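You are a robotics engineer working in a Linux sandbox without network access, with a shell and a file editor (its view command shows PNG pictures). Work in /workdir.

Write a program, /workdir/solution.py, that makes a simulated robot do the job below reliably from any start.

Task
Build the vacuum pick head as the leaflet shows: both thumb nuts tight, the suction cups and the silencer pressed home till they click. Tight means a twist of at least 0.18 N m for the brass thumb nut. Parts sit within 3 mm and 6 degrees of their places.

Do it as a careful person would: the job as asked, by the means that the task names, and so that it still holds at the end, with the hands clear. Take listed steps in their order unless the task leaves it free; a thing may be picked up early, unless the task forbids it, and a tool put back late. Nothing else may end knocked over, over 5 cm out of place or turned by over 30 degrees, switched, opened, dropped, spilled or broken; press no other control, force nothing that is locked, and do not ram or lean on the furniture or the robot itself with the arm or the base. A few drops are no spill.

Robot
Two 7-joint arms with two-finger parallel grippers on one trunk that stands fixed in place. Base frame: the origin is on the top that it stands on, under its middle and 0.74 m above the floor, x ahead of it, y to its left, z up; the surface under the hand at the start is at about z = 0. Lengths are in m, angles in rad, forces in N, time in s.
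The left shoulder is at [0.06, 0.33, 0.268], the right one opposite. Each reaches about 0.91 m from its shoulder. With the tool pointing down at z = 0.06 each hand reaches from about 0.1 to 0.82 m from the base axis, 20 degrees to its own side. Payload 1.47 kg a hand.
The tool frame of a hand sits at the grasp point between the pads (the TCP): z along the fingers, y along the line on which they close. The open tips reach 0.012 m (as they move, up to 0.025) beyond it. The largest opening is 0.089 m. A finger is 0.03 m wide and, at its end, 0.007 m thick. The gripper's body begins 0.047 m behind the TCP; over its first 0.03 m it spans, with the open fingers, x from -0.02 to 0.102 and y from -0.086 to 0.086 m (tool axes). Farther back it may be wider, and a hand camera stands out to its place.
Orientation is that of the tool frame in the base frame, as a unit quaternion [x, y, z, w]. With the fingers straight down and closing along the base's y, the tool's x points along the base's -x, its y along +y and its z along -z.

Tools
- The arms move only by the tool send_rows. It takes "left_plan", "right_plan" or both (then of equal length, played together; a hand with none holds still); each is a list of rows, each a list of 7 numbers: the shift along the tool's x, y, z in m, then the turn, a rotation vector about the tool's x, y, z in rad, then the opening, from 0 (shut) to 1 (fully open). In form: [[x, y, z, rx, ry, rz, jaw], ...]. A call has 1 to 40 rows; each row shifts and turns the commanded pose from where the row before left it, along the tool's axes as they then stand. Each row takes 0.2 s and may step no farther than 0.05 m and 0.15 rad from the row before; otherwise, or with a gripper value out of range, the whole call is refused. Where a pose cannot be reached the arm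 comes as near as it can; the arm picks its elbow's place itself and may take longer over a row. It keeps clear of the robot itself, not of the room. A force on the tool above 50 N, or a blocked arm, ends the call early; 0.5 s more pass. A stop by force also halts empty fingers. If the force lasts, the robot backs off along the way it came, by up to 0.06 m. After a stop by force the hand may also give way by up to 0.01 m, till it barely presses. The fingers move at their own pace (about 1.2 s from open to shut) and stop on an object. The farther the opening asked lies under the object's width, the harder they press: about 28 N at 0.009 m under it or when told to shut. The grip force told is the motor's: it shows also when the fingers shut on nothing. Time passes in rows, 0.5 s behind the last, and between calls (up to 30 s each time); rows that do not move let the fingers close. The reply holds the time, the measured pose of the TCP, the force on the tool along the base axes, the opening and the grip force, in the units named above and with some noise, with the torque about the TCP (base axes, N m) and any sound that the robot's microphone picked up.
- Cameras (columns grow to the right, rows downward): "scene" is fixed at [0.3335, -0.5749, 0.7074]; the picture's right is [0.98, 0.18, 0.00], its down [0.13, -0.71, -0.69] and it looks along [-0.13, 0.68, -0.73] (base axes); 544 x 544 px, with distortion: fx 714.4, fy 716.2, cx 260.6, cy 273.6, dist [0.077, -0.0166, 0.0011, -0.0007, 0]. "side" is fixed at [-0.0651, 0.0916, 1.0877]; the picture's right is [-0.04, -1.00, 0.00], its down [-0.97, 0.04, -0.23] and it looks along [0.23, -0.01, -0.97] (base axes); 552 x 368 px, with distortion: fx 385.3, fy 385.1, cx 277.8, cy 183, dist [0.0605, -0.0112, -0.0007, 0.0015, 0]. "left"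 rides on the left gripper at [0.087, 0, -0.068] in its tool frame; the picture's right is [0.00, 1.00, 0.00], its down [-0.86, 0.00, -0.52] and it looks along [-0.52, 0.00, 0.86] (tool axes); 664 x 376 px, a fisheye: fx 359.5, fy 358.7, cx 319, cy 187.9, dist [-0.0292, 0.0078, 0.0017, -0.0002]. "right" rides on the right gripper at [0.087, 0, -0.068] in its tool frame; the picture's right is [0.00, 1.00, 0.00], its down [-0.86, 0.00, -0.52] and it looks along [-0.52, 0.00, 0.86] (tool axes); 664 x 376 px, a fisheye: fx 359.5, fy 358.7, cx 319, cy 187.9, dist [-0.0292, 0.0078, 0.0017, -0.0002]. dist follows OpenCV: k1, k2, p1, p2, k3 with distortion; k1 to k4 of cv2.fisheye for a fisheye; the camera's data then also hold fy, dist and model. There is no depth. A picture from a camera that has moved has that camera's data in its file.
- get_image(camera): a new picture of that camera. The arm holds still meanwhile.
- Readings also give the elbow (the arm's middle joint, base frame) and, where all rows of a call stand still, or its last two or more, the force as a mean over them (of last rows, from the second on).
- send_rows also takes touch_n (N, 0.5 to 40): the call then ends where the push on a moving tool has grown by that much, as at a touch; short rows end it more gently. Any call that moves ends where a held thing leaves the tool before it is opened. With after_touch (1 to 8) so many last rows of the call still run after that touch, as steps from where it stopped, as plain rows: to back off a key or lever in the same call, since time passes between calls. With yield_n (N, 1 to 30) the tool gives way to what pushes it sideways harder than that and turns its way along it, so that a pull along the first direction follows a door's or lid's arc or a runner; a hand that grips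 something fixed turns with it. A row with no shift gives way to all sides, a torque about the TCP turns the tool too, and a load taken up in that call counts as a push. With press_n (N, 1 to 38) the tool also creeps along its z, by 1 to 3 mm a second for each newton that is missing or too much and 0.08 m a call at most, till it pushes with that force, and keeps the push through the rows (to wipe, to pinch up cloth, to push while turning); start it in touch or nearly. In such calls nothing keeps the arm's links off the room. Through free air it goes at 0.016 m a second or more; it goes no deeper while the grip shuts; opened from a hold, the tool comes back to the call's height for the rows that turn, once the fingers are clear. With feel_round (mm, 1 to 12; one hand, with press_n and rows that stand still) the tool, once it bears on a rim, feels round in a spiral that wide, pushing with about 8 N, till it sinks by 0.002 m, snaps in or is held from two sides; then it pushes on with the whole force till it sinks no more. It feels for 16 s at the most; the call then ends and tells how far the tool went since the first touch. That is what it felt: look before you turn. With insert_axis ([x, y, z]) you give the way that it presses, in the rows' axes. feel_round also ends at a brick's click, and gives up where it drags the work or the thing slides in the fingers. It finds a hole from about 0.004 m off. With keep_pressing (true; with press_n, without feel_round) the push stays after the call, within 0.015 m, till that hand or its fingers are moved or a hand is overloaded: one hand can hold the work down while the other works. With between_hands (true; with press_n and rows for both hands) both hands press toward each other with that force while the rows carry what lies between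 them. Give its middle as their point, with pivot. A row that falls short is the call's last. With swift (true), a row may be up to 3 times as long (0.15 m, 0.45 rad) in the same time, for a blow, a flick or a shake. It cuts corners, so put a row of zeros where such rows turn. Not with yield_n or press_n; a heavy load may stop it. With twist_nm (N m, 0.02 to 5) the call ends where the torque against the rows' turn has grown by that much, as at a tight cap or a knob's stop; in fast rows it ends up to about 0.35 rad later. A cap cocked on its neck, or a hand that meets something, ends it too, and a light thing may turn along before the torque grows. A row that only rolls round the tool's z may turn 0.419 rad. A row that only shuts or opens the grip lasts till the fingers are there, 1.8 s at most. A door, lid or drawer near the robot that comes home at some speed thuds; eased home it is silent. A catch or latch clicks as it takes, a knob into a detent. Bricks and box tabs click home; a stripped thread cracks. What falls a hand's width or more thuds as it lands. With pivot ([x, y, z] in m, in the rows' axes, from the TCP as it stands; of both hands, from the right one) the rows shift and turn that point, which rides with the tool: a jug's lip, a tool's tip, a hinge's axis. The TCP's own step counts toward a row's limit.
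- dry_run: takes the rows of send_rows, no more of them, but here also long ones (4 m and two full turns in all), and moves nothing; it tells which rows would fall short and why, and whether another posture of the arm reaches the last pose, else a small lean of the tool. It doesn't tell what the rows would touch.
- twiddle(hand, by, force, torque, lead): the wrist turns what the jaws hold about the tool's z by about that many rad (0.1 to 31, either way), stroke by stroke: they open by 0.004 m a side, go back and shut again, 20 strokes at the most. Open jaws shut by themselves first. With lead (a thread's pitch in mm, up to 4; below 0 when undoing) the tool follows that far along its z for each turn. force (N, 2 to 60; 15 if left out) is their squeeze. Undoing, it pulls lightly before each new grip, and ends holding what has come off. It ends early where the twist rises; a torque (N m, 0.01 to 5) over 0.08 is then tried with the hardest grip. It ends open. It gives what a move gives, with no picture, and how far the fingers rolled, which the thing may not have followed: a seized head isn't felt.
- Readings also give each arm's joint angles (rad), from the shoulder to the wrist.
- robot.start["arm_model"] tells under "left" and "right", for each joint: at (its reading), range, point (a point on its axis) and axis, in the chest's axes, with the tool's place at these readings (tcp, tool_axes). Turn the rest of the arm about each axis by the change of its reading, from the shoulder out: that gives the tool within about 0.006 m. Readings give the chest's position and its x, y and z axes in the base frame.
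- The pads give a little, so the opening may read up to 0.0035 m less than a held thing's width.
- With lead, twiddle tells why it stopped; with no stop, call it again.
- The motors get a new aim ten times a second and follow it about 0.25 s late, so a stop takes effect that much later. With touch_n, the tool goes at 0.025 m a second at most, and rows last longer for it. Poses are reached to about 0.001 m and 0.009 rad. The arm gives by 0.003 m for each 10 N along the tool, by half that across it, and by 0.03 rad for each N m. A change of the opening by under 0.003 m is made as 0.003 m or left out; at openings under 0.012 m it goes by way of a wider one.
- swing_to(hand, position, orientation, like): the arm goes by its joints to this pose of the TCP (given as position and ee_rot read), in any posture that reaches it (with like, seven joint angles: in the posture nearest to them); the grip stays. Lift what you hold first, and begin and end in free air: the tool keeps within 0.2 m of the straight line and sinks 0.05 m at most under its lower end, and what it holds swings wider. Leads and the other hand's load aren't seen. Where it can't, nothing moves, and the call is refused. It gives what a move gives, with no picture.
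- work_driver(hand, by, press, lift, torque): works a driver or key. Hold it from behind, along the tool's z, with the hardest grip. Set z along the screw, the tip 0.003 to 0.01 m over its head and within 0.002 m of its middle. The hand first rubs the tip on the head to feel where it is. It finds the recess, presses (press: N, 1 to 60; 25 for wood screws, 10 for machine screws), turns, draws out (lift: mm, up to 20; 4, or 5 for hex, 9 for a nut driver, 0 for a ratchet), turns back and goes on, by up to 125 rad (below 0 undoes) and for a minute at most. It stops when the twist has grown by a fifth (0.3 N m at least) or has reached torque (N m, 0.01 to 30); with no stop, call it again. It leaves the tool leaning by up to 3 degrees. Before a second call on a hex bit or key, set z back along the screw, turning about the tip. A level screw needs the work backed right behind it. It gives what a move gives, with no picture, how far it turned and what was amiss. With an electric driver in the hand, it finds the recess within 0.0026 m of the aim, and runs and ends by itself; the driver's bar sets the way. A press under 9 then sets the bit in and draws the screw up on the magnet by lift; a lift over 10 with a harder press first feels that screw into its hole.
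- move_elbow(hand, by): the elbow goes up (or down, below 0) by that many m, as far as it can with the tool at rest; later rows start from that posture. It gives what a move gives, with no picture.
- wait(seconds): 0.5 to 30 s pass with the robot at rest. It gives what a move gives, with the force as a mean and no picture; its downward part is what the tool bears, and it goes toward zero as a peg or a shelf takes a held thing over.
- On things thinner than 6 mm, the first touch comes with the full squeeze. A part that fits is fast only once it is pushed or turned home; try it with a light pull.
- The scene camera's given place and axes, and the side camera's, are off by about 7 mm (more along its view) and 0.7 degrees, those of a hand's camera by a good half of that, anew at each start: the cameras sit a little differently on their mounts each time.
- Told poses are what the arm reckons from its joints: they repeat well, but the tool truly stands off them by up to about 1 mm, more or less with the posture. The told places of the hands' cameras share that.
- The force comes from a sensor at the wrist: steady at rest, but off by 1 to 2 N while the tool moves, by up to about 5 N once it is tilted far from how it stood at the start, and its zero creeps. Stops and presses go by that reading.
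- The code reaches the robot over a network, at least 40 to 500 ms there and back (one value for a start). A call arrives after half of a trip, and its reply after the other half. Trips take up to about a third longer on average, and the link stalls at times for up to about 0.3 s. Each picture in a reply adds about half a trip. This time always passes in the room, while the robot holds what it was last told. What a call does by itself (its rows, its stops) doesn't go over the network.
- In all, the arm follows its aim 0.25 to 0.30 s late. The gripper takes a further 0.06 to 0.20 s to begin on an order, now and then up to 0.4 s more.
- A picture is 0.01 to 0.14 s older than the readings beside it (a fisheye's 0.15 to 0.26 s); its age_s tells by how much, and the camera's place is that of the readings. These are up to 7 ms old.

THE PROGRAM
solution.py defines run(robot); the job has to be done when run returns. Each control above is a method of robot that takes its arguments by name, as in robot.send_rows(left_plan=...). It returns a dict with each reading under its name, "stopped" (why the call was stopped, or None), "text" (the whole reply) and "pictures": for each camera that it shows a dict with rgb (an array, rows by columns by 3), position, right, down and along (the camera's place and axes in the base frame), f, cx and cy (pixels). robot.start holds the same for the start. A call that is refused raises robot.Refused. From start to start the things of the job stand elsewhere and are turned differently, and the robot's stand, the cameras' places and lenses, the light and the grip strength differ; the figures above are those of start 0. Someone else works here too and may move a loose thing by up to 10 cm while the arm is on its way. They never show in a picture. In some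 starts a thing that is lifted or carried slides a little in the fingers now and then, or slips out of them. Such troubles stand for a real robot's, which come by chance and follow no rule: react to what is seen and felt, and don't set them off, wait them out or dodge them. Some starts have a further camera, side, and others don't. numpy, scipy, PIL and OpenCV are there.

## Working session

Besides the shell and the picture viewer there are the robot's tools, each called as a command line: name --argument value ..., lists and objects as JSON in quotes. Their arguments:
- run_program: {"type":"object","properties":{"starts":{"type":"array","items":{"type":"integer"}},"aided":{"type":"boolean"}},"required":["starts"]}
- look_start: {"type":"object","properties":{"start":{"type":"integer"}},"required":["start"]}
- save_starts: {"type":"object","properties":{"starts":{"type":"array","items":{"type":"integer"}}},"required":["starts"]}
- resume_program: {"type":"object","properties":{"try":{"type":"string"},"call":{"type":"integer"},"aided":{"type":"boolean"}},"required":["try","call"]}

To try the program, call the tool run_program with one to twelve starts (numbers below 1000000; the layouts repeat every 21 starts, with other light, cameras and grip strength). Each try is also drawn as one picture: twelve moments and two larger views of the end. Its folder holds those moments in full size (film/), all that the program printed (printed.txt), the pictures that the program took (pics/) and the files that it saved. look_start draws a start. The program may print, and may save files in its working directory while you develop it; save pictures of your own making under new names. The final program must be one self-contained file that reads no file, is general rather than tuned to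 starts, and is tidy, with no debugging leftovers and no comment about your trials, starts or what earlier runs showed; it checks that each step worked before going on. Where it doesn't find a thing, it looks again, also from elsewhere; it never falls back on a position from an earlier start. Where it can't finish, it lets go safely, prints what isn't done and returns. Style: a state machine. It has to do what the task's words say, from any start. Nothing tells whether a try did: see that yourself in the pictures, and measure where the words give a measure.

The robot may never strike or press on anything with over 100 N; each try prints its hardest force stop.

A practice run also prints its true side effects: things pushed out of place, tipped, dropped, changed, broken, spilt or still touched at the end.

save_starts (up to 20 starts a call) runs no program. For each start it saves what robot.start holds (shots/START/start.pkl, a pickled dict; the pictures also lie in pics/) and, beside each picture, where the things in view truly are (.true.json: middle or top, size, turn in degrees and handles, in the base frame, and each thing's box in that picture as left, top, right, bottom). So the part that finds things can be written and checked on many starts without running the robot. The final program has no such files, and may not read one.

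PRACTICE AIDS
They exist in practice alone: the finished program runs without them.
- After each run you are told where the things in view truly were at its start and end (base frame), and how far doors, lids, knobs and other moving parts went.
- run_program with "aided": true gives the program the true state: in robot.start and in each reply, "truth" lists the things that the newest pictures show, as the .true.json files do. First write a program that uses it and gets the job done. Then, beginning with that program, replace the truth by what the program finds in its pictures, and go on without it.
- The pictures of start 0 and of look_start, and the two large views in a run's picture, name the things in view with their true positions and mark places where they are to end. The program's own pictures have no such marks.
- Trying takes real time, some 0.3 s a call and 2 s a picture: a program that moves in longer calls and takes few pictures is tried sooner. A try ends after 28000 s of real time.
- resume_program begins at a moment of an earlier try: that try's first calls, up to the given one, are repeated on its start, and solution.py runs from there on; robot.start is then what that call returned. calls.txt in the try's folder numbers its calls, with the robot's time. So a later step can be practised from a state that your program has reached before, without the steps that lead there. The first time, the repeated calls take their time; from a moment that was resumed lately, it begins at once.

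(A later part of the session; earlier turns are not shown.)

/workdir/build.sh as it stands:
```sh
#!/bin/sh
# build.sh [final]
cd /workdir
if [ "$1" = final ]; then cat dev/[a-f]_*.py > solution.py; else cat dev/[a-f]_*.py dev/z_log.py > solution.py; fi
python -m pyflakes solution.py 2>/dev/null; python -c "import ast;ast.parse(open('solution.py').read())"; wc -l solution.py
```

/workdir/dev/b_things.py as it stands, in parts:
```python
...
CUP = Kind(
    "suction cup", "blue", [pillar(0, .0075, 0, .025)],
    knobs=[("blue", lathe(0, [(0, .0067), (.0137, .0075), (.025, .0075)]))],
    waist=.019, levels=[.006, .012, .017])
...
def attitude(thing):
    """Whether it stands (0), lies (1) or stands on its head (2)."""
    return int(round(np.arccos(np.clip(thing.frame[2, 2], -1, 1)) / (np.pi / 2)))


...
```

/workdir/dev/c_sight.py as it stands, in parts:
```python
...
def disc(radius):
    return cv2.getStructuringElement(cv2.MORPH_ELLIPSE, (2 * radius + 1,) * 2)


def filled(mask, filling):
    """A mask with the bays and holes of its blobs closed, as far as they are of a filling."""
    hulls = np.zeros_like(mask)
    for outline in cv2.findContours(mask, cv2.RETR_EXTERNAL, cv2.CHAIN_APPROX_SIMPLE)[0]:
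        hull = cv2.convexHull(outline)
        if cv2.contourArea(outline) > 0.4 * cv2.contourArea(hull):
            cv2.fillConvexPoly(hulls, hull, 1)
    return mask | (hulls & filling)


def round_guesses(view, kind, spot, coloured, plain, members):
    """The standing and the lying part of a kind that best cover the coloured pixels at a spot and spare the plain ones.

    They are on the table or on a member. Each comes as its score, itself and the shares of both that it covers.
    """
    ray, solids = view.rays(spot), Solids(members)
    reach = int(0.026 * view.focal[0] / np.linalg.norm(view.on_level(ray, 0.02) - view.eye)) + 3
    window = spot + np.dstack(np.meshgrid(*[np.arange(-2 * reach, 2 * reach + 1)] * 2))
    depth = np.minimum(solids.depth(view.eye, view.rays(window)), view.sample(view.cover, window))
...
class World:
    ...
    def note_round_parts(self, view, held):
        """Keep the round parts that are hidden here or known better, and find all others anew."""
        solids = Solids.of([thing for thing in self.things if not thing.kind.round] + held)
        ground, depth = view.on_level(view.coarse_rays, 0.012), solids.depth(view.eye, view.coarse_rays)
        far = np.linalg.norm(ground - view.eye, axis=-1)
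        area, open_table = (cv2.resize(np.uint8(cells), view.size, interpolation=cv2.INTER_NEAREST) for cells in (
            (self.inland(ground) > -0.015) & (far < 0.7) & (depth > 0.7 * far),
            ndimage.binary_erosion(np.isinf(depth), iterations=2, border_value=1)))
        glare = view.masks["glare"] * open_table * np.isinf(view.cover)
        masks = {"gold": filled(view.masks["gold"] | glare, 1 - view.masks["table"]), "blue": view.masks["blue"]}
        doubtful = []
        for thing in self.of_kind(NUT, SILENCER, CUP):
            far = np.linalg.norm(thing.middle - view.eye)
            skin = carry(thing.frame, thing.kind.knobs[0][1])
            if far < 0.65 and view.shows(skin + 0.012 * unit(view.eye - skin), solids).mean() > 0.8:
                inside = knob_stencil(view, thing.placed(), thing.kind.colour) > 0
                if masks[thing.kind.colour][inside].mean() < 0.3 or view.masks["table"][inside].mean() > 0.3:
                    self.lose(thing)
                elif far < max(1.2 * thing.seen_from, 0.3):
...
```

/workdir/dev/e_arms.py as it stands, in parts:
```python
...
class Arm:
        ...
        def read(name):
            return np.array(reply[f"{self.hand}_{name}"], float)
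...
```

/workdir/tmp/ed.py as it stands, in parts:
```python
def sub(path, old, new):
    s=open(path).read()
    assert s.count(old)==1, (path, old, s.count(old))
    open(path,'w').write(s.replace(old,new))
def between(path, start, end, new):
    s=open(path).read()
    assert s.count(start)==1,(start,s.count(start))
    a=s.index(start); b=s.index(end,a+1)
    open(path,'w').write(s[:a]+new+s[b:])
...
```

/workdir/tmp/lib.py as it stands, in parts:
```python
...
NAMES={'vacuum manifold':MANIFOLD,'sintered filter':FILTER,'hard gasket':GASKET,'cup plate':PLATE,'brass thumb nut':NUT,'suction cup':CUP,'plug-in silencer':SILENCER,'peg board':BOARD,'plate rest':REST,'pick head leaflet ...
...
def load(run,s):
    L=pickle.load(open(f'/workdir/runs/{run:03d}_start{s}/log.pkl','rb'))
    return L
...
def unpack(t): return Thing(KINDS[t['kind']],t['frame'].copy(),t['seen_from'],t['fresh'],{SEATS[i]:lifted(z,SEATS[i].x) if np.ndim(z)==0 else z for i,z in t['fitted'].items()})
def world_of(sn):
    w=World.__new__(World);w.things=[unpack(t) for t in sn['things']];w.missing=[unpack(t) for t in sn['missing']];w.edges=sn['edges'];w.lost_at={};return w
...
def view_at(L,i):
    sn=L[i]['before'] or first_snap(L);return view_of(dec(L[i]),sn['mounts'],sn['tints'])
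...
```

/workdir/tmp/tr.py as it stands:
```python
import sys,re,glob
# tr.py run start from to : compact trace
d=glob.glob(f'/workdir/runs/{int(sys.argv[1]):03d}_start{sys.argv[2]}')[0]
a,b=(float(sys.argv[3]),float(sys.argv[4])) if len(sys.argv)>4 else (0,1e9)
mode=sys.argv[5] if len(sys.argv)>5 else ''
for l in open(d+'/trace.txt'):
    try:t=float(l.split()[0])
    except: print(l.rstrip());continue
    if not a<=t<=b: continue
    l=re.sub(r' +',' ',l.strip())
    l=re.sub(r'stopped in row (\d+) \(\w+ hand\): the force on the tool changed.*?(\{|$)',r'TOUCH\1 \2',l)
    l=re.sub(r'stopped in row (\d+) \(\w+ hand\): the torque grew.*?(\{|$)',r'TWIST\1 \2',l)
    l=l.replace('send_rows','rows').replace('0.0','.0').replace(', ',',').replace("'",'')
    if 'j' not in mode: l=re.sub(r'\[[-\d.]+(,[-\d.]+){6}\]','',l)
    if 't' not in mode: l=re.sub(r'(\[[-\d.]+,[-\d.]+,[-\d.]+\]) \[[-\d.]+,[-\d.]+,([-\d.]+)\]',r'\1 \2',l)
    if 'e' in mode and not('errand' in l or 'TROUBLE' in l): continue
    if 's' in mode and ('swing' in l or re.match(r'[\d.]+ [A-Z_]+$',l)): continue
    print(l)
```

```bash
cd /workdir && cat dev/f_job.py
```

```text
# ----------------------------------------------------------------- the job

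SURVEY_STOPS = [(64, 0.014), (11, 0.03), (-42, 0.06), (-95, WIDEST)]  # headings, and openings for calibrating
LEAD, TIGHT = 0.00125, 0.3  # of the studs' thread, and the twist given to the nuts
PUSH = {CUP: 24, SILENCER: 26}
WEIGHT = {MANIFOLD: 6.6, PLATE: 2.4}
RUBS = rad([90, 0, 45, 135, 90])  # the ways in which a flat part that hangs is rubbed, from the manifold's length
MOST_TROUBLES, MOST_STEPS, SPARE_LOOKS = 14, 400, 4  # for each seat; the looks are for parts that can wait


class State(enum.Enum):
    SURVEY = enum.auto()    # look over the whole table and calibrate the hand cameras
    CHOOSE = enum.auto()    # decide on the next errand
    SEARCH = enum.auto()    # look elsewhere for a part that is missing
    INSPECT = enum.auto()   # look from a new side at things for which no errand is found
    APPROACH = enum.auto()  # hover over the errand's part and look at it
    DRAG = enum.auto()      # draw a part that cannot be gripped out of its tight place
    GRASP = enum.auto()
    TURN_OVER = enum.auto()  # hand a fallen part to the other hand, which takes it the right way up
    CARRY = enum.auto()     # bring the part over its target and look at both
    SET_DOWN = enum.auto()
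    LAY_IN = enum.auto()    # a flat part
    INSERT = enum.auto()    # a round part
    PRESS = enum.auto()
    SCREW = enum.auto()
    RELEASE = enum.auto()   # let go, back off and see whether the part stays
    RECOVER = enum.auto()
    FINISH = enum.auto()
    END = enum.auto()


class Job:
    """The state machine. One arm works at a time; the other one is parked."""

    def __init__(self, robot):
        self.arms = {hand: Arm(robot, hand) for hand in HANDS}
        self.arm = self.arms["right"]
        self.world = self.planner = self.errand = self.view = None
        self.todo = list(SEATS)
        self.holding = self.retaken = False
        self.way_out = []  # poses that lead the hand from its work back into free air
        self.leads = {}    # for each missing kind, the places that have yet to be looked at
        self.troubles = self.steps = self.looks = self.hovers = self.tries = 0

    def run(self):
        state = State.SURVEY
        while state is not State.END:
            self.steps += 1
            if self.troubles > MOST_TROUBLES or self.steps > MOST_STEPS:
                state = State.FINISH
            try:
                state = getattr(self, state.name.lower())()
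            except Exception as trouble:
                print(f"{state.name}: {trouble}")
                self.troubles += 1
                state = State.END if state is State.FINISH else State.RECOVER
        print("Not done: " + ", ".join(seat.name for seat in self.todo) if self.todo else "The pick head is built.")

    # What the states share.

    @property
    def manifold(self):
        return next(iter(self.world.of_kind(MANIFOLD)), None)

    def snapshot(self, arm):
        """A picture with the pose, the opening and the parts of the robot that go with it."""
        picture, other = arm.picture(), self.arms[OTHER[arm.hand]]
        own = arm_at(arm.hand, arm.joints)[1][BEAD_LINK < 3]
        return picture, arm.tool, arm.opening, np.vstack([FIXED_BEADS, arm_beads(other.hand, other.joints), own])

    def look(self):
        arm, errand = self.arm, self.errand
        self.view = View(*self.snapshot(arm), arm.mount, arm.tint)
        if self.holding:
            errand.thing.frame = arm.tool @ errand.hold
            found = fit_held(self.view, errand.thing)
            errand.thing.fresh = found.quality > 0.5
            if errand.thing.fresh and distance(found.frame, errand.thing.frame) > 0.0018 * errand.thing.kind.round:
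                errand.thing.frame, errand.hold = found.frame, inverse(arm.tool) @ found.frame
        seat = next(iter(self.todo), None)
        self.world.look(self.view, [errand.thing] if self.holding else [], seat)
        fitted = self.manifold.fitted if self.manifold else {}
        if seat in fitted and not seat.kind.round and seat.is_home(fitted[seat]):
            self.tick_off(seat)

    def travel(self, hand, tool, goal=None):
        """Bring a hand to a pose; if it doesn't get there, the goal that this was for takes the blame."""
        if hand != self.arm.hand:
            self.travel(self.arm.hand, parked(self.arm.hand))
            self.arm = self.planner.arm = self.arms[hand]
        load = place_beads(self.errand.hold, self.errand.thing.beads()) if self.holding else NO_LOAD
        try:
            self.arm.travel(self.planner.space(hand, self.world.things), tool, load)
        except Trouble as trouble:
            self.check_grip()
            self.blame(tool if goal is None else goal, trouble)
        self.check_grip()

    def descend(self, way, goal):
        """Go down to a goal by some poses, if the arm can; the same poses will lead it out again."""
        if not self.arm.reaches([*way, goal]):
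            self.blame(goal, "the arm cannot go all the way down")
        self.way_out = way[::-1]
        self.arm.move(*way)

    def back_off(self):
        way, self.way_out = [tool for tool in self.way_out if tool[2, 3] > self.arm.aim[2, 3] + 0.001], []
        if way:
            self.arm.move(*way)

    def blame(self, tool, why):
        """Give up on a tool pose, so that the planner prefers others."""
        self.planner.failures.append((self.arm.hand, tool))
        raise Trouble(why)

    def check_grip(self):
        if self.holding and not self.arm.grips(self.errand.width):
            raise Trouble(f"the {self.errand.thing.kind.name} is not in the fingers")

    def short_of(self, height):
        """How far the held part's underside is above a height."""
        return self.arm.tool[2, 3] - self.errand.place[2, 3] + self.errand.seat.home - height

    def come_to_entry(self, goal):
        """Bring the held part just above its seat, unless it has been taken up there."""
        seat, place = self.errand.seat, self.errand.place
        if not self.retaken:
            entry = withdrawn(place, seat.entry - seat.home + 0.007 + 0.005 * (not seat.kind.round), 0)
            self.descend([withdrawn(place), withdrawn(place, RISE, 0), entry], goal)
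        self.way_out = [withdrawn(place, RISE, 0), withdrawn(place)]
        self.check_grip()

    def check_entry(self):
        seat = self.errand.seat
        self.check_grip()
        if self.short_of(max(seat.entry - 0.003, seat.sunk + 0.003)) > 0:
            self.tries += 1
            self.blame(self.errand.place, f"the {seat.kind.name} does not find its way in")

    def tick_off(self, seat):
        self.todo.remove(seat)
        self.manifold.fitted[seat] = seat.place
        self.troubles = self.steps = self.looks = 0
        self.planner.failures, self.planner.tried, self.leads = [], [], {}

    def lacking(self):
        """The kinds of which fewer are known than the job still needs, the most urgent first."""
        fitted = self.manifold.fitted if self.manifold else {}
        needed = [MANIFOLD] + [seat.kind for seat in self.todo if seat not in fitted]
        return [kind for kind in dict.fromkeys(needed) if len(self.world.of_kind(kind)) < needed.count(kind)]

    # The states. Each returns the next one.

    def survey(self):
        for arm in self.arms.values():
            arm.move(shifted(arm.aim, max(HIGH - arm.aim[2, 3], 0.001) * UP))
            arm.call("move_elbow", hand=arm.hand, by=0.3)
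        self.arm, other = sorted(self.arms.values(), key=lambda arm: SIDE[arm.hand] * arm.tool[1, 3])
        views, unseen = [], [Thing(UNSEEN, np.eye(4))]
        for arm, idle, stops in ((other, self.arm, SURVEY_STOPS), (self.arm, other, SURVEY_STOPS[::-1])):
            idle.travel(Space(idle.hand, unseen, arm.joints), parked(idle.hand))
            shots = []
            for heading, opening in stops:
                tool = around_base(arm.hand, 0.33, rad(heading + 7 * self.troubles), HIGH, rad(12))
                arm.travel(Space(arm.hand, unseen, idle.joints), tool)
                arm.grip(opening)
                shots.append(self.snapshot(arm))
            arm.tint = table_colour([shot[0] for shot in shots])
            seen = [View(*shot, MOUNT, arm.tint) for shot in shots]
            arm.mount = calibrate(seen)
            for view in seen:
                view.aim(arm.mount)
            views += seen
        self.world = World(views)
        if not self.world.of_kind(EASEL) and self.troubles < 2:
            raise Trouble("the leaflet, which the arms must keep clear of, does not show")
        self.planner = Planner(self.world, self.arm)
        return State.CHOOSE

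    def choose(self):
        if not self.todo:
            return State.FINISH
        self.leads = {kind: self.leads.get(kind) for kind in self.lacking()}
        seat, manifold = self.todo[0], self.manifold
        if not manifold or not (seat in manifold.fitted or self.world.of_kind(seat.kind)):
            kind = seat.kind if manifold else MANIFOLD
            if self.leads[kind] != []:
                return State.SEARCH
            print(f"No {kind.name} is to be found.")
            return State.FINISH
        if self.looks < SPARE_LOOKS and any(leads != [] for leads in self.leads.values()):
            self.looks += 1
            return State.SEARCH
        self.planner.daring = min(0.0005 * (self.troubles + self.hovers // 2), 0.004)
        errand = self.planner.next_errand(manifold, self.todo)
        if not errand:
            return State.INSPECT
        self.errand = errand
        hover = withdrawn(self.errand.pick)
        if not (self.view and self.errand.hand == self.arm.hand and alike(hover, self.view.tool)):
            return State.APPROACH
        if not self.errand.thing.fresh:
            if self.errand.thing in self.world.loose() and self.troubles % 2:
                self.world.lose(self.errand.thing)
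            self.blame(self.errand.pick, f"the {self.errand.thing.kind.name} does not show clearly")
        self.hovers = 0
        return State.DRAG if self.errand.hold is None else State.GRASP

    def search(self):
        kind = next(kind for kind, leads in self.leads.items() if leads != [])
        leads = self.leads[kind] = self.leads[kind] or self.planner.leads(kind)
        while leads:
            point, far = leads[0]
            vantage = self.planner.vantage(point, far)
            leads[:] = [(other, span) for other, span in leads if span != far or np.linalg.norm(other - point) > 0.05]
            if vantage:
                self.travel(*vantage)
                self.arm.grip(WIDEST)
                self.look()
                points = np.array([point] + [other for other, _ in leads])
                shown = self.view.shows(points, Solids.of(self.world.of_kind(*FLAT_KINDS)))[1:]
                leads[:] = [(other, span) for (other, span), seen in zip(leads, shown)
                            if not seen or np.linalg.norm(other - self.view.eye) > span + 0.16]
                break
        return State.CHOOSE

    def inspect(self):
        seat = self.todo[0]
        things = self.world.of_kind(seat.kind) + [self.manifold] + self.planner.neighbours(self.manifold)
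        del self.planner.failures[:len(self.planner.failures) // 3]
        thing = things[self.troubles % len(things)]
        vantage = self.planner.vantage(thing.middle, 0.14)
        if vantage:
            self.planner.failures.append(vantage)
            self.travel(*vantage)
            self.arm.grip(WIDEST)
            self.look()
            if thing in self.world.loose() and not thing.fresh:
                self.world.lose(thing)
        raise Trouble(f"no way is found to bring a {seat.kind.name} to its seat")

    def approach(self):
        self.hovers += 1
        if self.hovers % 8 == 0:
            self.blame(self.errand.pick, "no grasp stands up to a closer look")
        self.travel(self.errand.hand, withdrawn(self.errand.pick), self.errand.pick)
        self.arm.grip(self.errand.opening)
        self.look()
        return State.CHOOSE

    def drag(self):
        arm, errand = self.arm, self.errand
        way = errand.target[:3, 3] - errand.thing.frame[:3, 3]
        lowest = errand.pick[2, 3] - lowest_corner(errand.pick, 0.0) + 0.001
        self.planner.failures.append((arm.hand, errand.pick))
        arm.grip(0)
        self.descend([withdrawn(errand.pick), withdrawn(errand.pick, 0.015, 0)], errand.pick)
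        for _ in range(5):
            arm.lower(lowest, 6)
            arm.feel(shifted(arm.aim, way / 5), 15)
        errand.thing.frame = errand.target
        self.way_out = [withdrawn(arm.aim, RISE, 0), withdrawn(errand.pick)]
        self.back_off()
        arm.grip(errand.opening)
        self.look()
        return State.CHOOSE

    def grasp(self):
        arm, errand = self.arm, self.errand
        pick, kind = errand.pick, errand.thing.kind
        arm.grip(errand.opening)
        self.descend([withdrawn(pick), withdrawn(pick, 0), withdrawn(pick, 0, BACK / 2)], pick)
        if arm.feel(pick, 4) and distance(arm.tool, pick) > 0.002:
            self.blame(pick, f"the fingers met something above the {kind.name}")
        arm.grip(0)
        if not arm.grips(errand.width):
            self.blame(pick, f"the fingers shut on {arm.opening:.4f} m instead of the {kind.name}")
        errand.hold = shifted(errand.hold, carry(inverse(arm.tool), pick[:3, 3]) * [1, 0, 1])
        self.holding, self.retaken = True, errand.thing not in self.world.things
        self.tries, arm.clicked = 0, False
        if self.retaken:
            height = self.manifold.fitted.pop(errand.seat)[2, 3]
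            errand.target = shifted(arm.aim @ errand.hold, (errand.seat.home - height) * UP)
            return State.INSERT if kind.round else State.LAY_IN
        self.world.things.remove(errand.thing)
        clear = shifted(pick, escape(errand.thing))
        self.way_out = [withdrawn(pick, SKIM, 0), withdrawn(clear, SKIM, 0)] if distance(pick, clear) else []
        self.way_out += [withdrawn(clear, RISE if pick[2, 3] > 0.05 else LIFT, 0), withdrawn(clear)]
        self.back_off()
        self.check_grip()
        return State.TURN_OVER if fallen(errand.thing) else State.CARRY

    def turn_over(self):
        giver, errand, thing = self.arm, self.errand, self.errand.thing
        idle = taker = self.arms[OTHER[giver.hand]]
        give, take = self.planner.meeting(errand)
        self.travel(giver.hand, give)
        try:
            things = self.world.things + [replace(thing, frame=give @ errand.hold)]
            taker.travel(self.planner.space(taker.hand, things, give), withdrawn(take, 0, APART))
            taker.grip(thing.kind.width + PLAY + 0.008)
            taker.move(withdrawn(take, 0))
            if not taker.feel(take, 4) and distance(taker.tool, take) < 0.003:
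                taker.grip(0)
            if not taker.grips(thing.kind.width):
                self.blame(give, f"the other hand does not get hold of the {thing.kind.name}")
            idle, self.arm, self.planner.arm = giver, taker, taker
            thing.frame, hold = flat(*take[:2, 3]), inverse(take) @ give @ errand.hold
            self.errand = replace(errand, hand=taker.hand, hold=hold, opening=thing.kind.width + PLAY, target=None)
        finally:
            idle.grip(idle.opening + 0.02)
            idle.move(withdrawn(idle.aim, 0, APART))
            idle.travel(self.planner.space(idle.hand, self.world.things, self.arm.aim), parked(idle.hand))
        self.errand = self.planner.renewed(self.errand, self.manifold)
        return State.CARRY

    def carry(self):
        self.tries, self.retaken = self.tries + 1, False
        if self.tries > 4 and self.errand.seat:
            self.errand = self.planner.renewed(replace(self.errand, seat=None, target=None), self.manifold)
        planned = self.errand.place
        self.travel(self.errand.hand, self.planner.lookout(self.errand), planned)
        self.look()
        self.errand = errand = self.planner.renewed(self.errand, self.manifold)
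        if not alike(errand.place, planned):
            return State.CARRY
        if not errand.seat:
            return State.SET_DOWN
        if not self.manifold.fresh:
            self.blame(planned, "the manifold does not show clearly")
        if errand.thing.kind.round:
            return State.INSERT
        if not errand.thing.fresh:
            self.tries += 2
            raise Trouble(f"the {errand.thing.kind.name} does not show in the fingers as it should")
        return State.LAY_IN

    def set_down(self):
        arm, place = self.arm, self.errand.place
        self.descend([withdrawn(place), withdrawn(place, LIFT, 0)], place)
        self.check_grip()
        if arm.feel(shifted(place, -0.003 * UP), 3, 0.003) and arm.tool[2, 3] > place[2, 3] + 0.002:
            arm.bear(3 + WEIGHT.get(self.errand.thing.kind, 0), leash=arm.tool[2, 3] - place[2, 3])
        if arm.tool[2, 3] > place[2, 3] + 0.008:
            self.errand.target = None
            self.blame(place, f"the {self.errand.thing.kind.name} met something above the table")
        return State.RELEASE

    def lay_in(self):
        arm, seat, place = self.arm, self.errand.seat, self.errand.place
        sunk = shifted(place, 0 if self.retaken else (seat.sunk - seat.home) * UP)
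        sunk = above(sunk, seat.kind.width, MANIFOLD.top + 0.0005)
        self.come_to_entry(sunk)
        for turn in RUBS:
            if not arm.lower(sunk[2, 3], 7):
                break
            self.check_grip()
            if self.short_of(seat.entry - 0.007) < 0:
                arm.circle_in()
            else:
                arm.rub(self.manifold.frame[:3, :3] @ about(2, turn)[:3, 0] * 0.003)
        else:
            self.check_entry()
        return State.RELEASE

    def insert(self):
        arm, seat, place = self.arm, self.errand.seat, self.errand.place
        sunk = shifted(place, (seat.sunk - seat.home) * UP)
        self.come_to_entry(sunk)
        if self.short_of(seat.sunk) > 0:
            arm.feel(shifted(sunk, -0.002 * UP), 3, 0.002)
        if self.short_of(seat.sunk) > 0.002:
            arm.bear(8)
            if self.short_of(seat.sunk) > 0.003:
                arm.feel_round(PUSH.get(seat.kind, 8))
            arm.bear(0)
        self.check_entry()
        if self.short_of(seat.sunk) > 0.003:
            return State.RELEASE
        return State.SCREW if seat.kind is NUT else State.PRESS

    def press(self):
        arm, seat = self.arm, self.errand.seat
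        for more in (0, 9):
            if not arm.clicked:
                arm.bear(PUSH[seat.kind] + more)
        arm.bear(0)
        if self.retaken and not arm.clicked:
            if not arm.bear(-4, leash=0.003):
                self.blame(self.errand.place, f"the {seat.kind.name} does not click and comes off")
            arm.bear(0)
        if arm.clicked or self.retaken:
            self.tick_off(seat)
        return State.RELEASE

    def screw(self):
        arm, errand, seat = self.arm, self.errand, self.errand.seat
        first, last = self.planner.stroke(arm, errand.opening)
        if last - first < 0.4:
            self.planner.failures.append((arm.hand, errand.place))
            return State.RELEASE
        free_turn = 2 * np.pi * self.short_of(seat.home) / LEAD
        lowest, turned = errand.place[2, 3], 0.0
        self.holding, self.way_out = False, [withdrawn(errand.place)]
        self.manifold.fitted[seat] = lifted(seat.sunk, seat.x)
        while turned < free_turn + 20:
            start, angle = arm.wrist, last - arm.wrist
            lead = np.clip(2 * np.pi * (arm.aim[2, 3] - lowest) / max(angle, 0.1), 0, LEAD)
            stopped = angle > 0.1 and arm.roll(angle, 0.4 if turned + angle < free_turn - 3 else 0.2, lead, twist_nm=0.12)
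            turned += max(arm.wrist - start, 0.3)
            for _ in range(10 * stopped):
                if arm.torque[2] > TIGHT or arm.wrist > last + 0.1:
                    break
                arm.roll(0.05, 0.025)
            if stopped and arm.torque[2] > 0.8 * TIGHT:
                self.tick_off(seat)
                return State.RELEASE
            arm.grip(NUT.width + 0.009)
            arm.roll(first - arm.wrist, 0.41)
            arm.grip(0)
            if not arm.grips(NUT.width):
                break
        raise Trouble("the thumb nut does not draw tight")

    def release(self):
        arm, errand = self.arm, self.errand
        thing, seat = errand.thing, errand.seat
        self.holding, self.way_out = False, [withdrawn(arm.aim, 0), withdrawn(arm.aim)]
        if not seat:
            thing.frame = errand.target
            if aslant(thing) and not fallen(thing):
                thing.frame = stance(thing)
            self.world.things.append(thing)
            self.planner.tried.append(thing.middle)
        elif seat in self.todo:
            self.manifold.fitted[seat] = lifted(max(self.short_of(0), seat.home + 0.004), seat.x)
        arm.grip(errand.opening)
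        self.back_off()
        self.look()
        if seat in self.todo:
            raise Trouble(f"the {seat.kind.name} is not home")
        return State.CHOOSE

    def recover(self):
        arm = self.arm
        arm.call("wait", seconds=0.5)
        if not self.planner:
            return State.SURVEY
        if self.holding and not arm.grips(self.errand.width):
            self.holding = False
            self.errand.thing.frame = arm.tool @ self.errand.hold
            self.world.lose(self.errand.thing)
        if not self.holding and arm.width == 0:
            arm.grip(max(self.errand.opening, arm.opening + 0.007))
        self.back_off()
        if self.holding:
            self.errand = self.planner.renewed(self.errand, self.manifold)
            return State.CARRY
        self.look()
        return State.CHOOSE

    def finish(self):
        arm = self.arm
        if self.holding:
            start = arm.aim
            arm.feel(shifted(start, -min(start[2, 3], 0.15) * UP), 3)
            self.holding, self.way_out = False, [withdrawn(arm.aim, 0), withdrawn(arm.aim)]
        if arm.width == 0:
            arm.grip(arm.opening + 0.01)
        self.back_off()
        if self.planner:
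            self.travel(arm.hand, parked(arm.hand))
        return State.END


def run(robot):
    Job(robot).run()
```

```bash
cd /workdir/tmp && cat t101.py && cat t58.py && export OMP_NUM_THREADS=1 && python tr.py 039 200 0 2000 e 2>/dev/null | head -80
```

```text
from lib import *
L=load(39,200);ims=[]
for i in (22,23,24,38):
    v=view_at(L,i);c=v.project(np.array([.335,.07,.008])).astype(int)
    m=filled(v.masks['gold'],1-v.masks['table'])
    cr=lambda im:cv2.resize(im[max(c[1]-45,0):c[1]+45,max(c[0]-45,0):c[0]+45],None,fx=3,fy=3,interpolation=cv2.INTER_NEAREST)
    ims+=[cr(v.raw[...,::-1]),cr(classes(v)),cr(np.dstack([m*255]*3))]
sheet(ims,6)
# regression for round parts: replay every picture with round parts wiped; count right / wrong by kind & attitude & distance
from lib import *
import collections
C=collections.Counter();bad=[];t0=time.time();n=0
for a in sys.argv[1:]:
    run,ss=a.split(':')
    for s in ss.split(','):
        L=load(int(run),s)
        for i,l in enumerate(L):
            sn=l['before']
            if not sn or not l.get('truth') or (i%2 and run!='17'): continue
            v=view_at(L,i);w=world_of(l.get('after') or sn);w.things=[t for t in w.things if not t.kind.round];held=[]
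            if sn['held']: held=[unpack((l.get('after') or sn)['held'] or sn['held'])]
            w.note_round_parts(v,held);n+=1
            for t in w.things:
                if not t.kind.round: continue
                far=np.linalg.norm(t.middle-v.eye);z='near' if far<.3 else 'far'
                x=min((x for x in l['truth'] if x['name'] in NAMES and NAMES[x['name']].round),key=lambda x:np.linalg.norm(t.middle-x['centre']),default=None)
                if x is None or np.linalg.norm(t.middle-x['centre'])>.03: r='ghost'
                elif NAMES[x['name']] is not t.kind: r='kind'
                elif round(x['tilt']/90)!=attitude(t): r='att'
                elif np.linalg.norm(t.middle-x['centre'])>max(.003,.016*far): r='off'
                else: r='ok'
                C[z,t.kind.name[:5],r]+=1
                if r!='ok' and z=='near': bad.append(f'{run}:{s}:{i}:{r}:{brief(t)}')
            l['pic'].pop('rgb')
for z in('near','far'):
    for k in('thumb','silen','sucti'): print(z,k,{r:C[z,k,r] for r in('ok','off','att','kind','ghost')})
print(bad);print(n,'pictures',round((time.time()-t0)/n,2))
48.4 errand left manifold att 0 -> aside cost 2.9 open .064 lean 30 [0.1595 0.2315 .0327] [0.3800 -0.1000 .0000] cpu 1.4
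67.3 errand left manifold att 0 -> aside cost 2.6 open .064 lean 30 [0.1603 0.2302 .0321] [0.3800 -0.1000 .0000] cpu 1.4
94.2 errand left filter att 0 -> filter in its pocket cost 3.7 open .038 lean -15 [.0362 0.1835 .0311] [0.3674 -0.1218 .0146] cpu 1.6
103.7 errand left filter att 0 -> filter in its pocket cost 3.3 open .038 lean -15 [.0361 0.1836 .0312] [0.3674 -0.1218 .0146] cpu 0.4
124.9 errand left gasket att 0 -> gasket over the studs cost 1.9 open .064 lean 0 [.0381 0.5690 .0288] [0.3677 -0.1208 .0240] cpu 0.7
136.3 errand left gasket att 0 -> gasket over the studs cost 1.8 open .064 lean 0 [.0390 0.5685 .0288] [0.3677 -0.1208 .0240] cpu 0.7
175.1 errand left cup plate att 0 -> cup plate over the studs cost 2.2 open .064 lean -0 [0.1449 0.5613 .0366] [0.3678 -0.1208 .0280] cpu 1.4
184.6 errand left cup plate att 0 -> cup plate over the studs cost 2.2 open .064 lean 0 [0.1449 0.5612 .0367] [0.3678 -0.1208 .0280] cpu 1.5
231.4 errand left thumb nut att 0 -> thumb nut 1 tight cost 1.1 open .044 lean 0 [0.3083 0.1064 .0319] [0.3194 -0.2039 .0359] cpu 0.4
237.2 errand left thumb nut att 0 -> thumb nut 1 tight cost 1.1 open .044 lean 0 [0.3080 0.1048 .0319] [0.3194 -0.2039 .0359] cpu 0.3
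244.3 TROUBLE GRASP stopped in row 4 (left hand): the held thing left the tool; the commanded pose is now the measured one
248.0 errand left suction cup att 0 -> aside cost 2.6 open .031 lean -15 [0.3459 .0571 .0441] [0.2800 0.1000 .0000] cpu 1.6
274.2 errand left suction cup att 0 -> aside cost 2.0 open .031 lean -15 [.0802 .0524 .0491] [0.2000 .0800 .0000] cpu 1.4
280.8 errand left suction cup att 0 -> aside cost 1.5 open .031 lean -15 [.0801 .0525 .0491] [0.2000 .0800 .0000] cpu 0.9
300.3 errand left suction cup att 0 -> aside cost 2.6 open .031 lean -15 [0.3457 .0590 .0441] [0.2800 0.1000 .0000] cpu 3.5
308.2 errand left thumb nut att 0 -> aside cost 2.2 open .044 lean -15 [.0826 .0548 .0299] [0.2600 0.1000 .0000] cpu 3.0
316.9 errand left thumb nut att 0 -> aside cost 1.8 open .044 lean -15 [.0819 .0546 .0299] [0.2600 0.1000 .0000] cpu 2.6
337.1 errand left thumb nut att 0 -> thumb nut 1 tight cost 1.3 open .044 lean 0 [0.2598 .0989 .0319] [0.3194 -0.2035 .0364] cpu 0.3
340.5 errand left thumb nut att 0 -> thumb nut 1 tight cost 1.1 open .044 lean 0 [0.2596 .0995 .0319] [0.3194 -0.2035 .0364] cpu 0.2
44.0 errand left suction cup att 0 -> aside cost 2.6 open .031 lean -15 [0.3458 .0575 .0441] [0.3400 .0000 .0000] cpu 1.5
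458.7 errand left suction cup att 0 -> aside cost 2.5 open .031 lean -15 [0.3459 .0587 .0441] [0.2800 0.1000 .0000] cpu 1.5
478.5 errand left suction cup att 0 -> aside cost 2.5 open .031 lean -15 [0.3456 .0583 .0441] [0.2800 0.1000 .0000] cpu 1.6
519.1 errand left thumb nut att 1 -> aside cost 10.7 open .049 lean 0 [0.3356 .0838 .0249] [0.2760 .0731 .0140] cpu 19.3
544.0 errand left suction cup att 0 -> aside cost 2.7 open .031 lean -15 [0.3462 .0573 .0441] [0.3400 .0000 .0000] cpu 1.7
564.1 errand left suction cup att 0 -> aside cost 2.6 open .031 lean -15 [0.3458 .0588 .0441] [0.2800 0.1000 .0000] cpu 1.6
583.5 errand left suction cup att 0 -> aside cost 2.5 open .031 lean -15 [0.3461 .0589 .0441] [0.2800 0.1000 .0000] cpu 1.6
605.7 errand left suction cup att 0 -> aside cost 2.5 open .031 lean -15 [0.3460 .0587 .0441] [0.2800 0.1000 .0000] cpu 1.6
605.7 TROUBLE APPROACH no grasp stands up to a closer look
61.0 errand left suction cup att 0 -> aside cost 3.8 open .031 lean 15 [0.3506 .0507 .0441] [0.3400 .0000 .0000] cpu 2.4
617.7 errand left suction cup att 0 -> aside cost 3.3 open .031 lean 15 [0.3509 .0501 .0441] [0.3400 .0000 .0000] cpu 1.7
638.5 errand left thumb nut att 2 -> aside cost 8.3 open .044 lean -30 [0.3346 .0677 .0312] [0.2800 0.1277 .0177] cpu 7.9
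651.1 errand left thumb nut att 2 -> aside cost 8.2 open .044 lean -30 [0.3341 .0671 .0312] [0.2800 0.1277 .0177] cpu 8.2
680.7 errand left thumb nut att 0 -> thumb nut 2 tight cost 1.4 open .044 lean 0 [0.2835 0.1443 .0319] [0.4181 -.0342 .0359] cpu 0.4
685.1 errand left thumb nut att 0 -> thumb nut 2 tight cost 1.0 open .044 lean 0 [0.2838 0.1441 .0319] [0.4181 -.0342 .0359] cpu 0.2
787.1 errand left suction cup att 0 -> suction cup 1 clicked home cost 1.3 open .031 lean 0 [0.3410 -.0003 .0361] [0.3419 -0.1615 .0398] cpu 0.4
792.1 errand left suction cup att 0 -> suction cup 1 clicked home cost 1.0 open .031 lean 0 [0.3406 -.0005 .0361] [0.3419 -0.1617 .0401] cpu 0.2
818.7 errand left suction cup att 0 -> suction cup 2 clicked home cost 1.0 open .031 lean 0 [0.3001 -.0852 .0361] [0.3545 -0.1406 .0397] cpu 0.3
822.0 errand left suction cup att 0 -> suction cup 2 clicked home cost 1.0 open .031 lean 0 [0.2999 -.0852 .0361] [0.3543 -0.1406 .0401] cpu 0.1
848.6 errand left suction cup att 0 -> suction cup 3 clicked home cost 1.2 open .031 lean 0 [0.2227 -.0068 .0520] [0.3672 -0.1190 .0398] cpu 0.3
852.1 errand left suction cup att 0 -> suction cup 3 clicked home cost 1.2 open .031 lean 0 [0.2227 -.0066 .0522] [0.3672 -0.1190 .0398] cpu 0.3
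879.1 errand left suction cup att 0 -> suction cup 4 clicked home cost 1.1 open .031 lean 0 [0.1999 .0793 .0361] [0.3804 -.0981 .0399] cpu 0.3
883.0 errand left suction cup att 0 -> suction cup 4 clicked home cost 1.1 open .031 lean 0 [0.1992 .0801 .0361] [0.3804 -.0981 .0399] cpu 0.3
918.4 errand left suction cup att 0 -> suction cup 5 clicked home cost 1.7 open .031 lean -15 [.0845 -.0500 .0331] [0.3927 -.0759 .0400] cpu 0.4
922.7 errand left suction cup att 0 -> suction cup 5 clicked home cost 1.5 open .031 lean -15 [.0847 -.0498 .0331] [0.3927 -.0759 .0400] cpu 0.3
947.4 errand left silencer att 0 -> silencer clicked home cost 0.7 open .031 lean 0 [0.1630 -0.1709 .0411] [0.4420 .0061 .0158] cpu 0.1
951.2 errand left silencer att 0 -> silencer clicked home cost 0.5 open .031 lean 0 [0.1637 -0.1702 .0411] [0.4420 .0061 .0158] cpu 0.1
```

View /workdir/tmp/m.png

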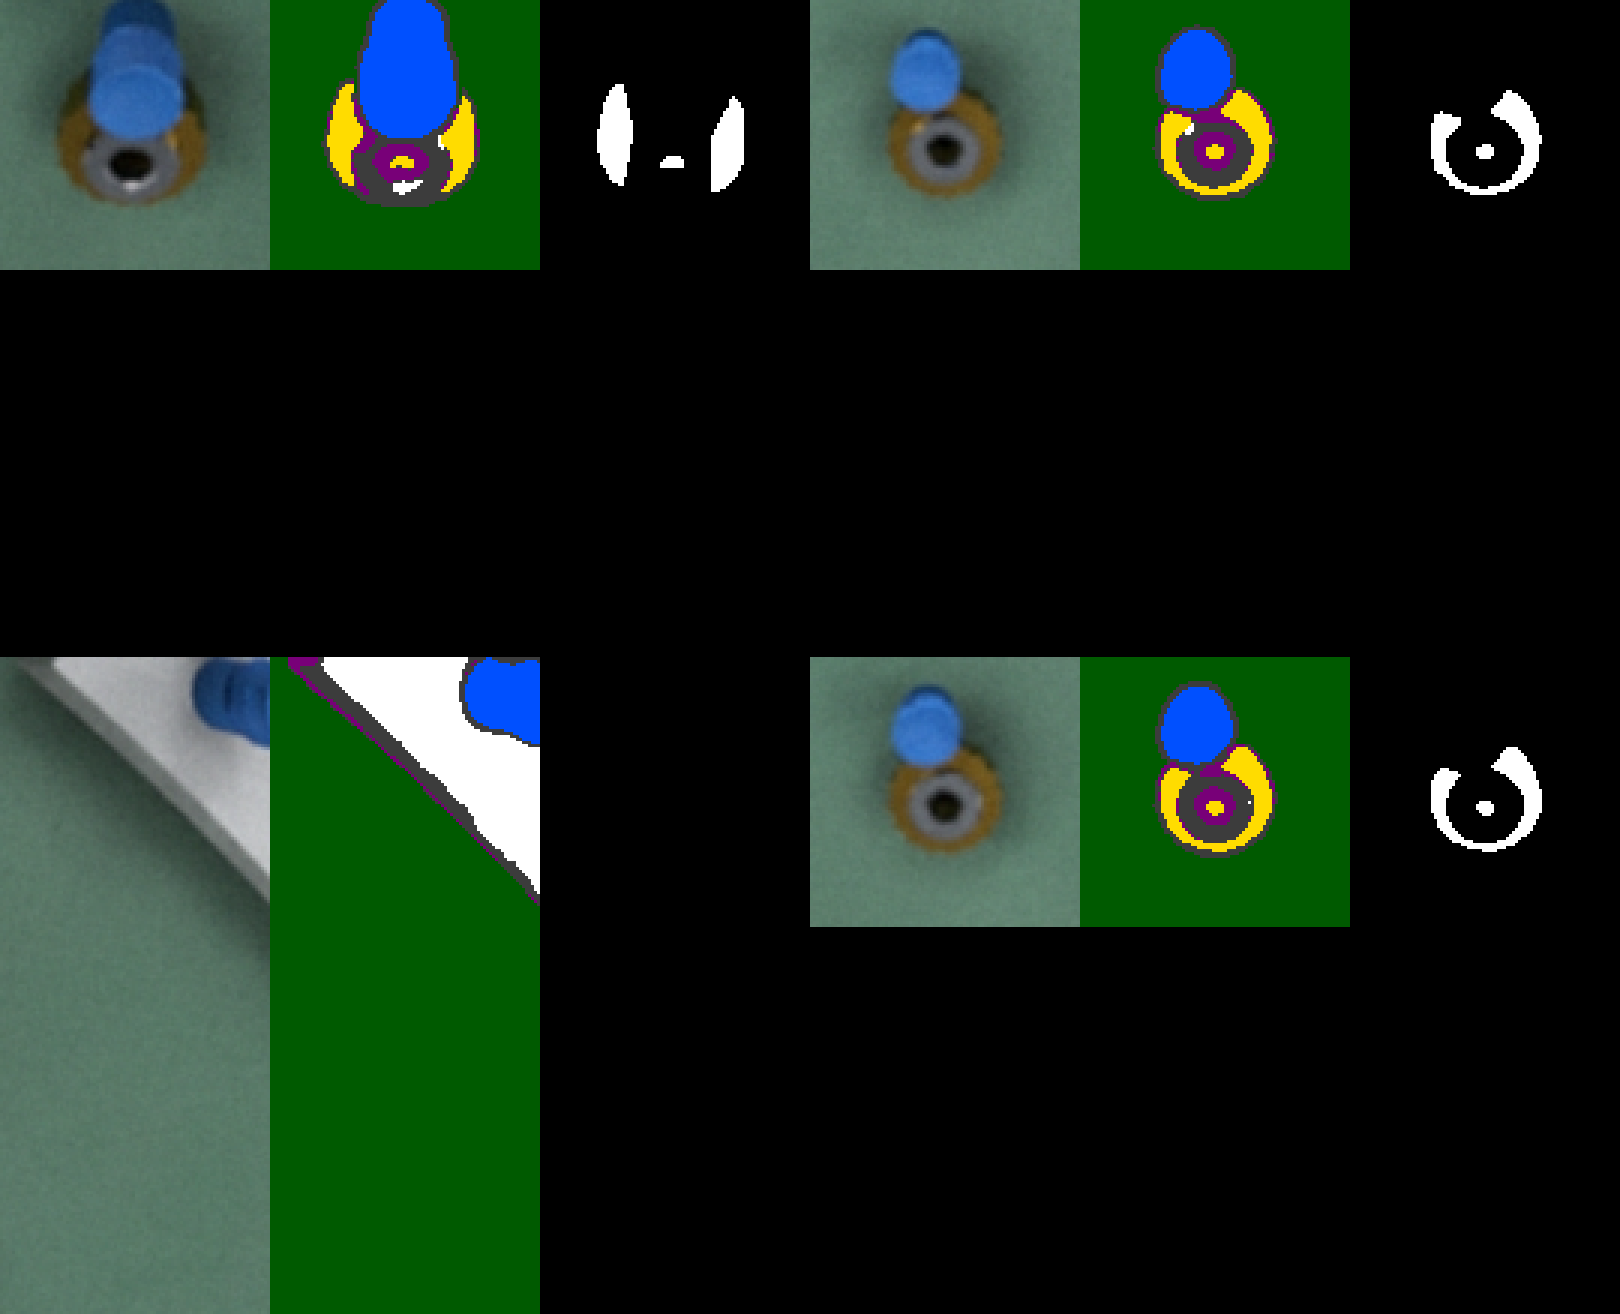

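```bash
cd /workdir && cp -r dev dev_bak_1540 && cd tmp && export OMP_NUM_THREADS=1 && (timeout 500 python t58.py 39:200,195 17:19 2>&1 | tail -9 | cut -c1-1500) && cat > e200.py <<'EOF'
from ed import *
between(C,'def filled(','def round_guesses(','''def filled(mask, ties, filling):
    """A mask with the bays and holes of its blobs closed, as far as they are of a filling; ties make blobs one."""
    hulls = np.zeros_like(mask)
    for outline in cv2.findContours(mask | ties, cv2.RETR_EXTERNAL, cv2.CHAIN_APPROX_SIMPLE)[0]:
        hull = cv2.convexHull(cv2.findNonZero(mask & cv2.fillPoly(np.zeros_like(mask), [outline], 1)))
        if hull is not None and cv2.contourArea(outline) > 0.4 * cv2.contourArea(hull):
            cv2.fillConvexPoly(hulls, hull, 1)
    return mask | (hulls & filling)


''')
sub(C,'''        glare = view.masks["glare"] * open_table * np.isinf(view.cover)
        masks = {"gold": filled(view.masks["gold"] | glare, 1 - view.masks["table"]), "blue": view.masks["blue"]}
''','''        glare, grey = (view.masks[colour] * open_table * np.isinf(view.cover) for colour in ("glare", "grey"))
        gold = view.masks["gold"] | glare
        washers = cv2.morphologyEx(grey, cv2.MORPH_OPEN, disc(2)) & cv2.dilate(gold, disc(8))
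        masks = {"gold": filled(gold, cv2.dilate(washers, disc(1)), 1 - view.masks["table"]), "blue": view.masks["blue"]}
''')
EOF
cat ed.py; head -40 lib.py
```

```text
near thumb {'ok': 38, 'off': 0, 'att': 1, 'kind': 0, 'ghost': 0}
near silen {'ok': 7, 'off': 0, 'att': 0, 'kind': 0, 'ghost': 0}
near sucti {'ok': 87, 'off': 0, 'att': 0, 'kind': 0, 'ghost': 0}
far thumb {'ok': 38, 'off': 0, 'att': 2, 'kind': 0, 'ghost': 0}
far silen {'ok': 26, 'off': 0, 'att': 0, 'kind': 1, 'ghost': 0}
far sucti {'ok': 123, 'off': 0, 'att': 9, 'kind': 0, 'ghost': 0}
['39:200:74:att:thumb nu[335, 68, 8]*']
143 pictures 0.26
def sub(path, old, new):
    s=open(path).read()
    assert s.count(old)==1, (path, old, s.count(old))
    open(path,'w').write(s.replace(old,new))
def between(path, start, end, new):
    s=open(path).read()
    assert s.count(start)==1,(start,s.count(start))
    a=s.index(start); b=s.index(end,a+1)
    open(path,'w').write(s[:a]+new+s[b:])
A,B,C,D,E,F=['/workdir/dev/'+n for n in 'a_head.py b_things.py c_sight.py d_plan.py e_arms.py f_job.py'.split()]
import pickle,sys,time,glob,os
sys.path.insert(0,'/workdir/tmp');from mont import mont
exec(''.join(open(f).read() for f in sorted(glob.glob('/workdir/dev/[a-f]_*.py'))))
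def tool_read(d,h): return pose(d[h+'_position'],Rotation.from_quat(d[h+'_ee_rot']).as_rotvec())
def rbeads(d,h):
    o=OTHER[h];T,b=arm_at(o,d[o+'_joint angles']);own=arm_at(h,d[h+'_joint angles'])[1][BEAD_LINK<3]
    return np.vstack([POST_BEADS,base_beads('left'),base_beads('right'),b,own,place_beads(T,BODY_BEADS)])
def view_of(l,mounts=None,cols=None):
    h=l['cam'];d=l['read'];v=View(l['pic'],tool_read(d,h),d[h+'_opening'],rbeads(d,h),MOUNT if mounts is None else mounts[h],cols[h] if cols else table_colour([l['pic']]));v.hand=h;v.raw=l['pic']['rgb'];return v
def survey_log(s): return pickle.load(open(glob.glob(f'/workdir/runs/0[01][09]_start{s}/log.pkl')[0],'rb'))
def colours_of(L): return {h:table_colour([l['pic'] for l in L if l['cam']==h]) for h in HANDS if any(l['cam']==h for l in L)}
PAL={'table':(0,90,0),'blue':(255,80,0),'gold':(0,220,255),'red':(0,0,255),'pale':(255,255,255),'dark':(120,0,120)}
def classes(v):
    im=np.full(v.raw.shape,60,np.uint8)
    for c in PAL: im[v.masks[c]>0]=PAL[c]
    im[np.isfinite(v.cover)]//=2
    return im
def draw(v,members,im=None,K=1,col=(255,0,255)):
    if im is None: im=cv2.resize(v.raw[...,::-1],None,fx=K,fy=K,interpolation=cv2.INTER_CUBIC)
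    for kind,F in members:
        p,n,c=v.outline(kind,F);ok=v.shows(p,Solids([]))
        for u in v.project(p[ok]) if ok.any() else []: cv2.circle(im,tuple(np.round((u+.5)*K-.5).astype(int)),K//2,col,-1)
    return im
NAMES={'vacuum manifold':MANIFOLD,'sintered filter':FILTER,'hard gasket':GASKET,'cup plate':PLATE,'brass thumb nut':NUT,'suction cup':CUP,'plug-in silencer':SILENCER,'peg board':BOARD,'plate rest':REST,'pick head leaflet':EASEL}
def truth_of(L):
    T={}
    for l in L:
        for t in l['truth'] or []:
            if t['name'] in NAMES: T[(t['name'],tuple(np.round(t['centre'][:2],2)))]=t
    return list(T.values())
def compare(things,T,tol=.004):
    out=[];left=list(things);errs=[]
    for t in T:
        k=NAMES[t['name']];c=np.array(t['centre'])
        mid=lambda x:carry(x.frame,(0,0,t['size'][2]/2 if not k.round else k.top/2))
        cand=[x for x in left if x.kind is k and np.linalg.norm(mid(x)-c)<.03]
        if not cand: out.append(f"MISS {k.name}{c.tolist()}");continue
        x=min(cand,key=lambda x:np.linalg.norm(mid(x)-c));left.remove(x);e=mid(x)-c;errs.append((k,e))
        per=360 if k in(MANIFOLD,EASEL) else 180
        dy=0 if k.round else (np.degrees(yaw_of(x.frame))-t['yaw']+per/2)%per-per/2
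```

```bash
cd /workdir/tmp && export OMP_NUM_THREADS=1 && cat > t102.py <<'EOF'
# dump round-part results per picture (for comparing two code versions): t102.py out run:starts ...
from lib import *
R={}
for a in sys.argv[2:]:
    run,ss=a.split(':')
    for s in ss.split(','):
        L=load(int(run),s)
        for i,l in enumerate(L):
            sn=l['before']
            if not sn or not l.get('truth') or (i%2 and s not in('200','19')): continue
            v=view_at(L,i);w=world_of(l.get('after') or sn);w.things=[t for t in w.things if not t.kind.round];held=[]
            if sn['held']: held=[unpack((l.get('after') or sn)['held'] or sn['held'])]
            w.note_round_parts(v,held);out=[]
            for t in w.things:
                if not t.kind.round or t.kind is CUP: continue
                far=np.linalg.norm(t.middle-v.eye);z='near' if far<.3 else 'far'
                x=min((x for x in l['truth'] if x['name'] in NAMES and NAMES[x['name']].round),key=lambda x:np.linalg.norm(t.middle-x['centre']),default=None)
                if x is None or np.linalg.norm(t.middle-x['centre'])>.03: r='ghost'
                elif NAMES[x['name']] is not t.kind: r='kind'
                elif round(x['tilt']/90)!=attitude(t): r='att'
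                elif np.linalg.norm(t.middle-x['centre'])>max(.003,.016*far): r='off'
                else: r='ok'
                out.append((z,t.kind.name[:5],r))
            R[run,s,i]=sorted(out)
            l['pic'].pop('rgb')
pickle.dump(R,open(sys.argv[1],'wb'))
EOF
ARGS="39:200,195,198,203 17:19 37:184,187 33:171,179 30:170,160"
python t102.py old.pkl $ARGS
python - <<'EOF'
s=open('e200.py').read()
s=s.replace('''        hull = cv2.convexHull(cv2.findNonZero(mask & cv2.fillPoly(np.zeros_like(mask), [outline], 1)))
        if hull is not None and cv2.contourArea(outline) > 0.4 * cv2.contourArea(hull):
            cv2.fillConvexPoly(hulls, hull, 1)
''','''        pixels = cv2.findNonZero(mask & cv2.fillPoly(np.zeros_like(mask), [outline], 1))
        if pixels is not None and cv2.contourArea(outline) > 0.4 * cv2.contourArea(cv2.convexHull(pixels)):
            cv2.fillConvexPoly(hulls, cv2.convexHull(pixels), 1)
''')
open('e200.py','w').write(s)
EOF
python e200.py && python t102.py new.pkl $ARGS && cat > cmp.py <<'EOF'
import pickle,collections
a,b=(pickle.load(open(n,'rb')) for n in('old.pkl','new.pkl'))
for k in a:
    x,y=collections.Counter(a[k]),collections.Counter(b[k])
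    if x!=y: print(k,'-',list((x-y).elements()),'+',list((y-x).elements()))
print(len(a))
EOF
python cmp.py
```

```text
('39', '200', 22) - [] + [('near', 'thumb', 'ok')]
('39', '200', 23) - [] + [('near', 'thumb', 'ok')]
('39', '200', 26) - [] + [('far', 'thumb', 'ok')]
('39', '200', 30) - [] + [('near', 'thumb', 'ok')]
('39', '200', 37) - [] + [('near', 'thumb', 'ok')]
('39', '200', 38) - [] + [('near', 'thumb', 'ok')]
('39', '200', 39) - [] + [('far', 'thumb', 'att')]
('39', '200', 41) - [] + [('near', 'thumb', 'ok')]
('39', '200', 42) - [] + [('near', 'thumb', 'ok')]
('39', '200', 43) - [] + [('far', 'thumb', 'att')]
('39', '200', 46) - [] + [('near', 'thumb', 'ok')]
('39', '200', 47) - [] + [('near', 'thumb', 'ok')]
('39', '200', 49) - [] + [('far', 'thumb', 'ok')]
('39', '200', 58) - [] + [('near', 'thumb', 'ok')]
('39', '200', 59) - [] + [('near', 'thumb', 'ok')]
('39', '200', 62) - [] + [('near', 'thumb', 'ok')]
('39', '200', 63) - [] + [('near', 'thumb', 'ok')]
('39', '200', 64) - [] + [('far', 'thumb', 'att')]
('39', '200', 66) - [] + [('near', 'thumb', 'ok')]
('39', '200', 67) - [] + [('near', 'thumb', 'ok')]
('39', '200', 68) - [] + [('far', 'thumb', 'ok')]
('39', '200', 69) - [] + [('far', 'thumb', 'att')]
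('39', '200', 72) - [] + [('near', 'thumb', 'ok')]
('39', '198', 84) - [] + [('far', 'thumb', 'ok')]
('17', '19', 55) - [] + [('far', 'thumb', 'ok')]
423
```

```bash
cd /workdir && export OMP_NUM_THREADS=1 && ./build.sh && P=0.3 timeout 560 python tmp/smoke.py 6 2>&1 | tail -30 | cut -c1-200
```

```text
2485 solution.py
LAY_IN: the gasket does not find its way in
LAY_IN: the gasket does not find its way in
LAY_IN: the gasket does not find its way in
RELEASE: the gasket is not home
CARRY: the cup plate is not in the fingers
CHOOSE: the suction cup does not show clearly
CARRY: the manifold does not show clearly
CARRY: the cup plate is not in the fingers
LAY_IN: the cup plate does not find its way in
CARRY: the thumb nut is not in the fingers
CARRY: the manifold does not show clearly
CARRY: the thumb nut is not in the fingers
CARRY: the thumb nut is not in the fingers
CHOOSE: the thumb nut does not show clearly
RELEASE: the suction cup is not home
INSERT: the suction cup does not find its way in
CARRY: the suction cup is not in the fingers
CHOOSE: the suction cup does not show clearly
CHOOSE: the suction cup does not show clearly
INSERT: the suction cup does not find its way in
CARRY: the silencer is not in the fingers
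The pick head is built.
6 calls 527
```

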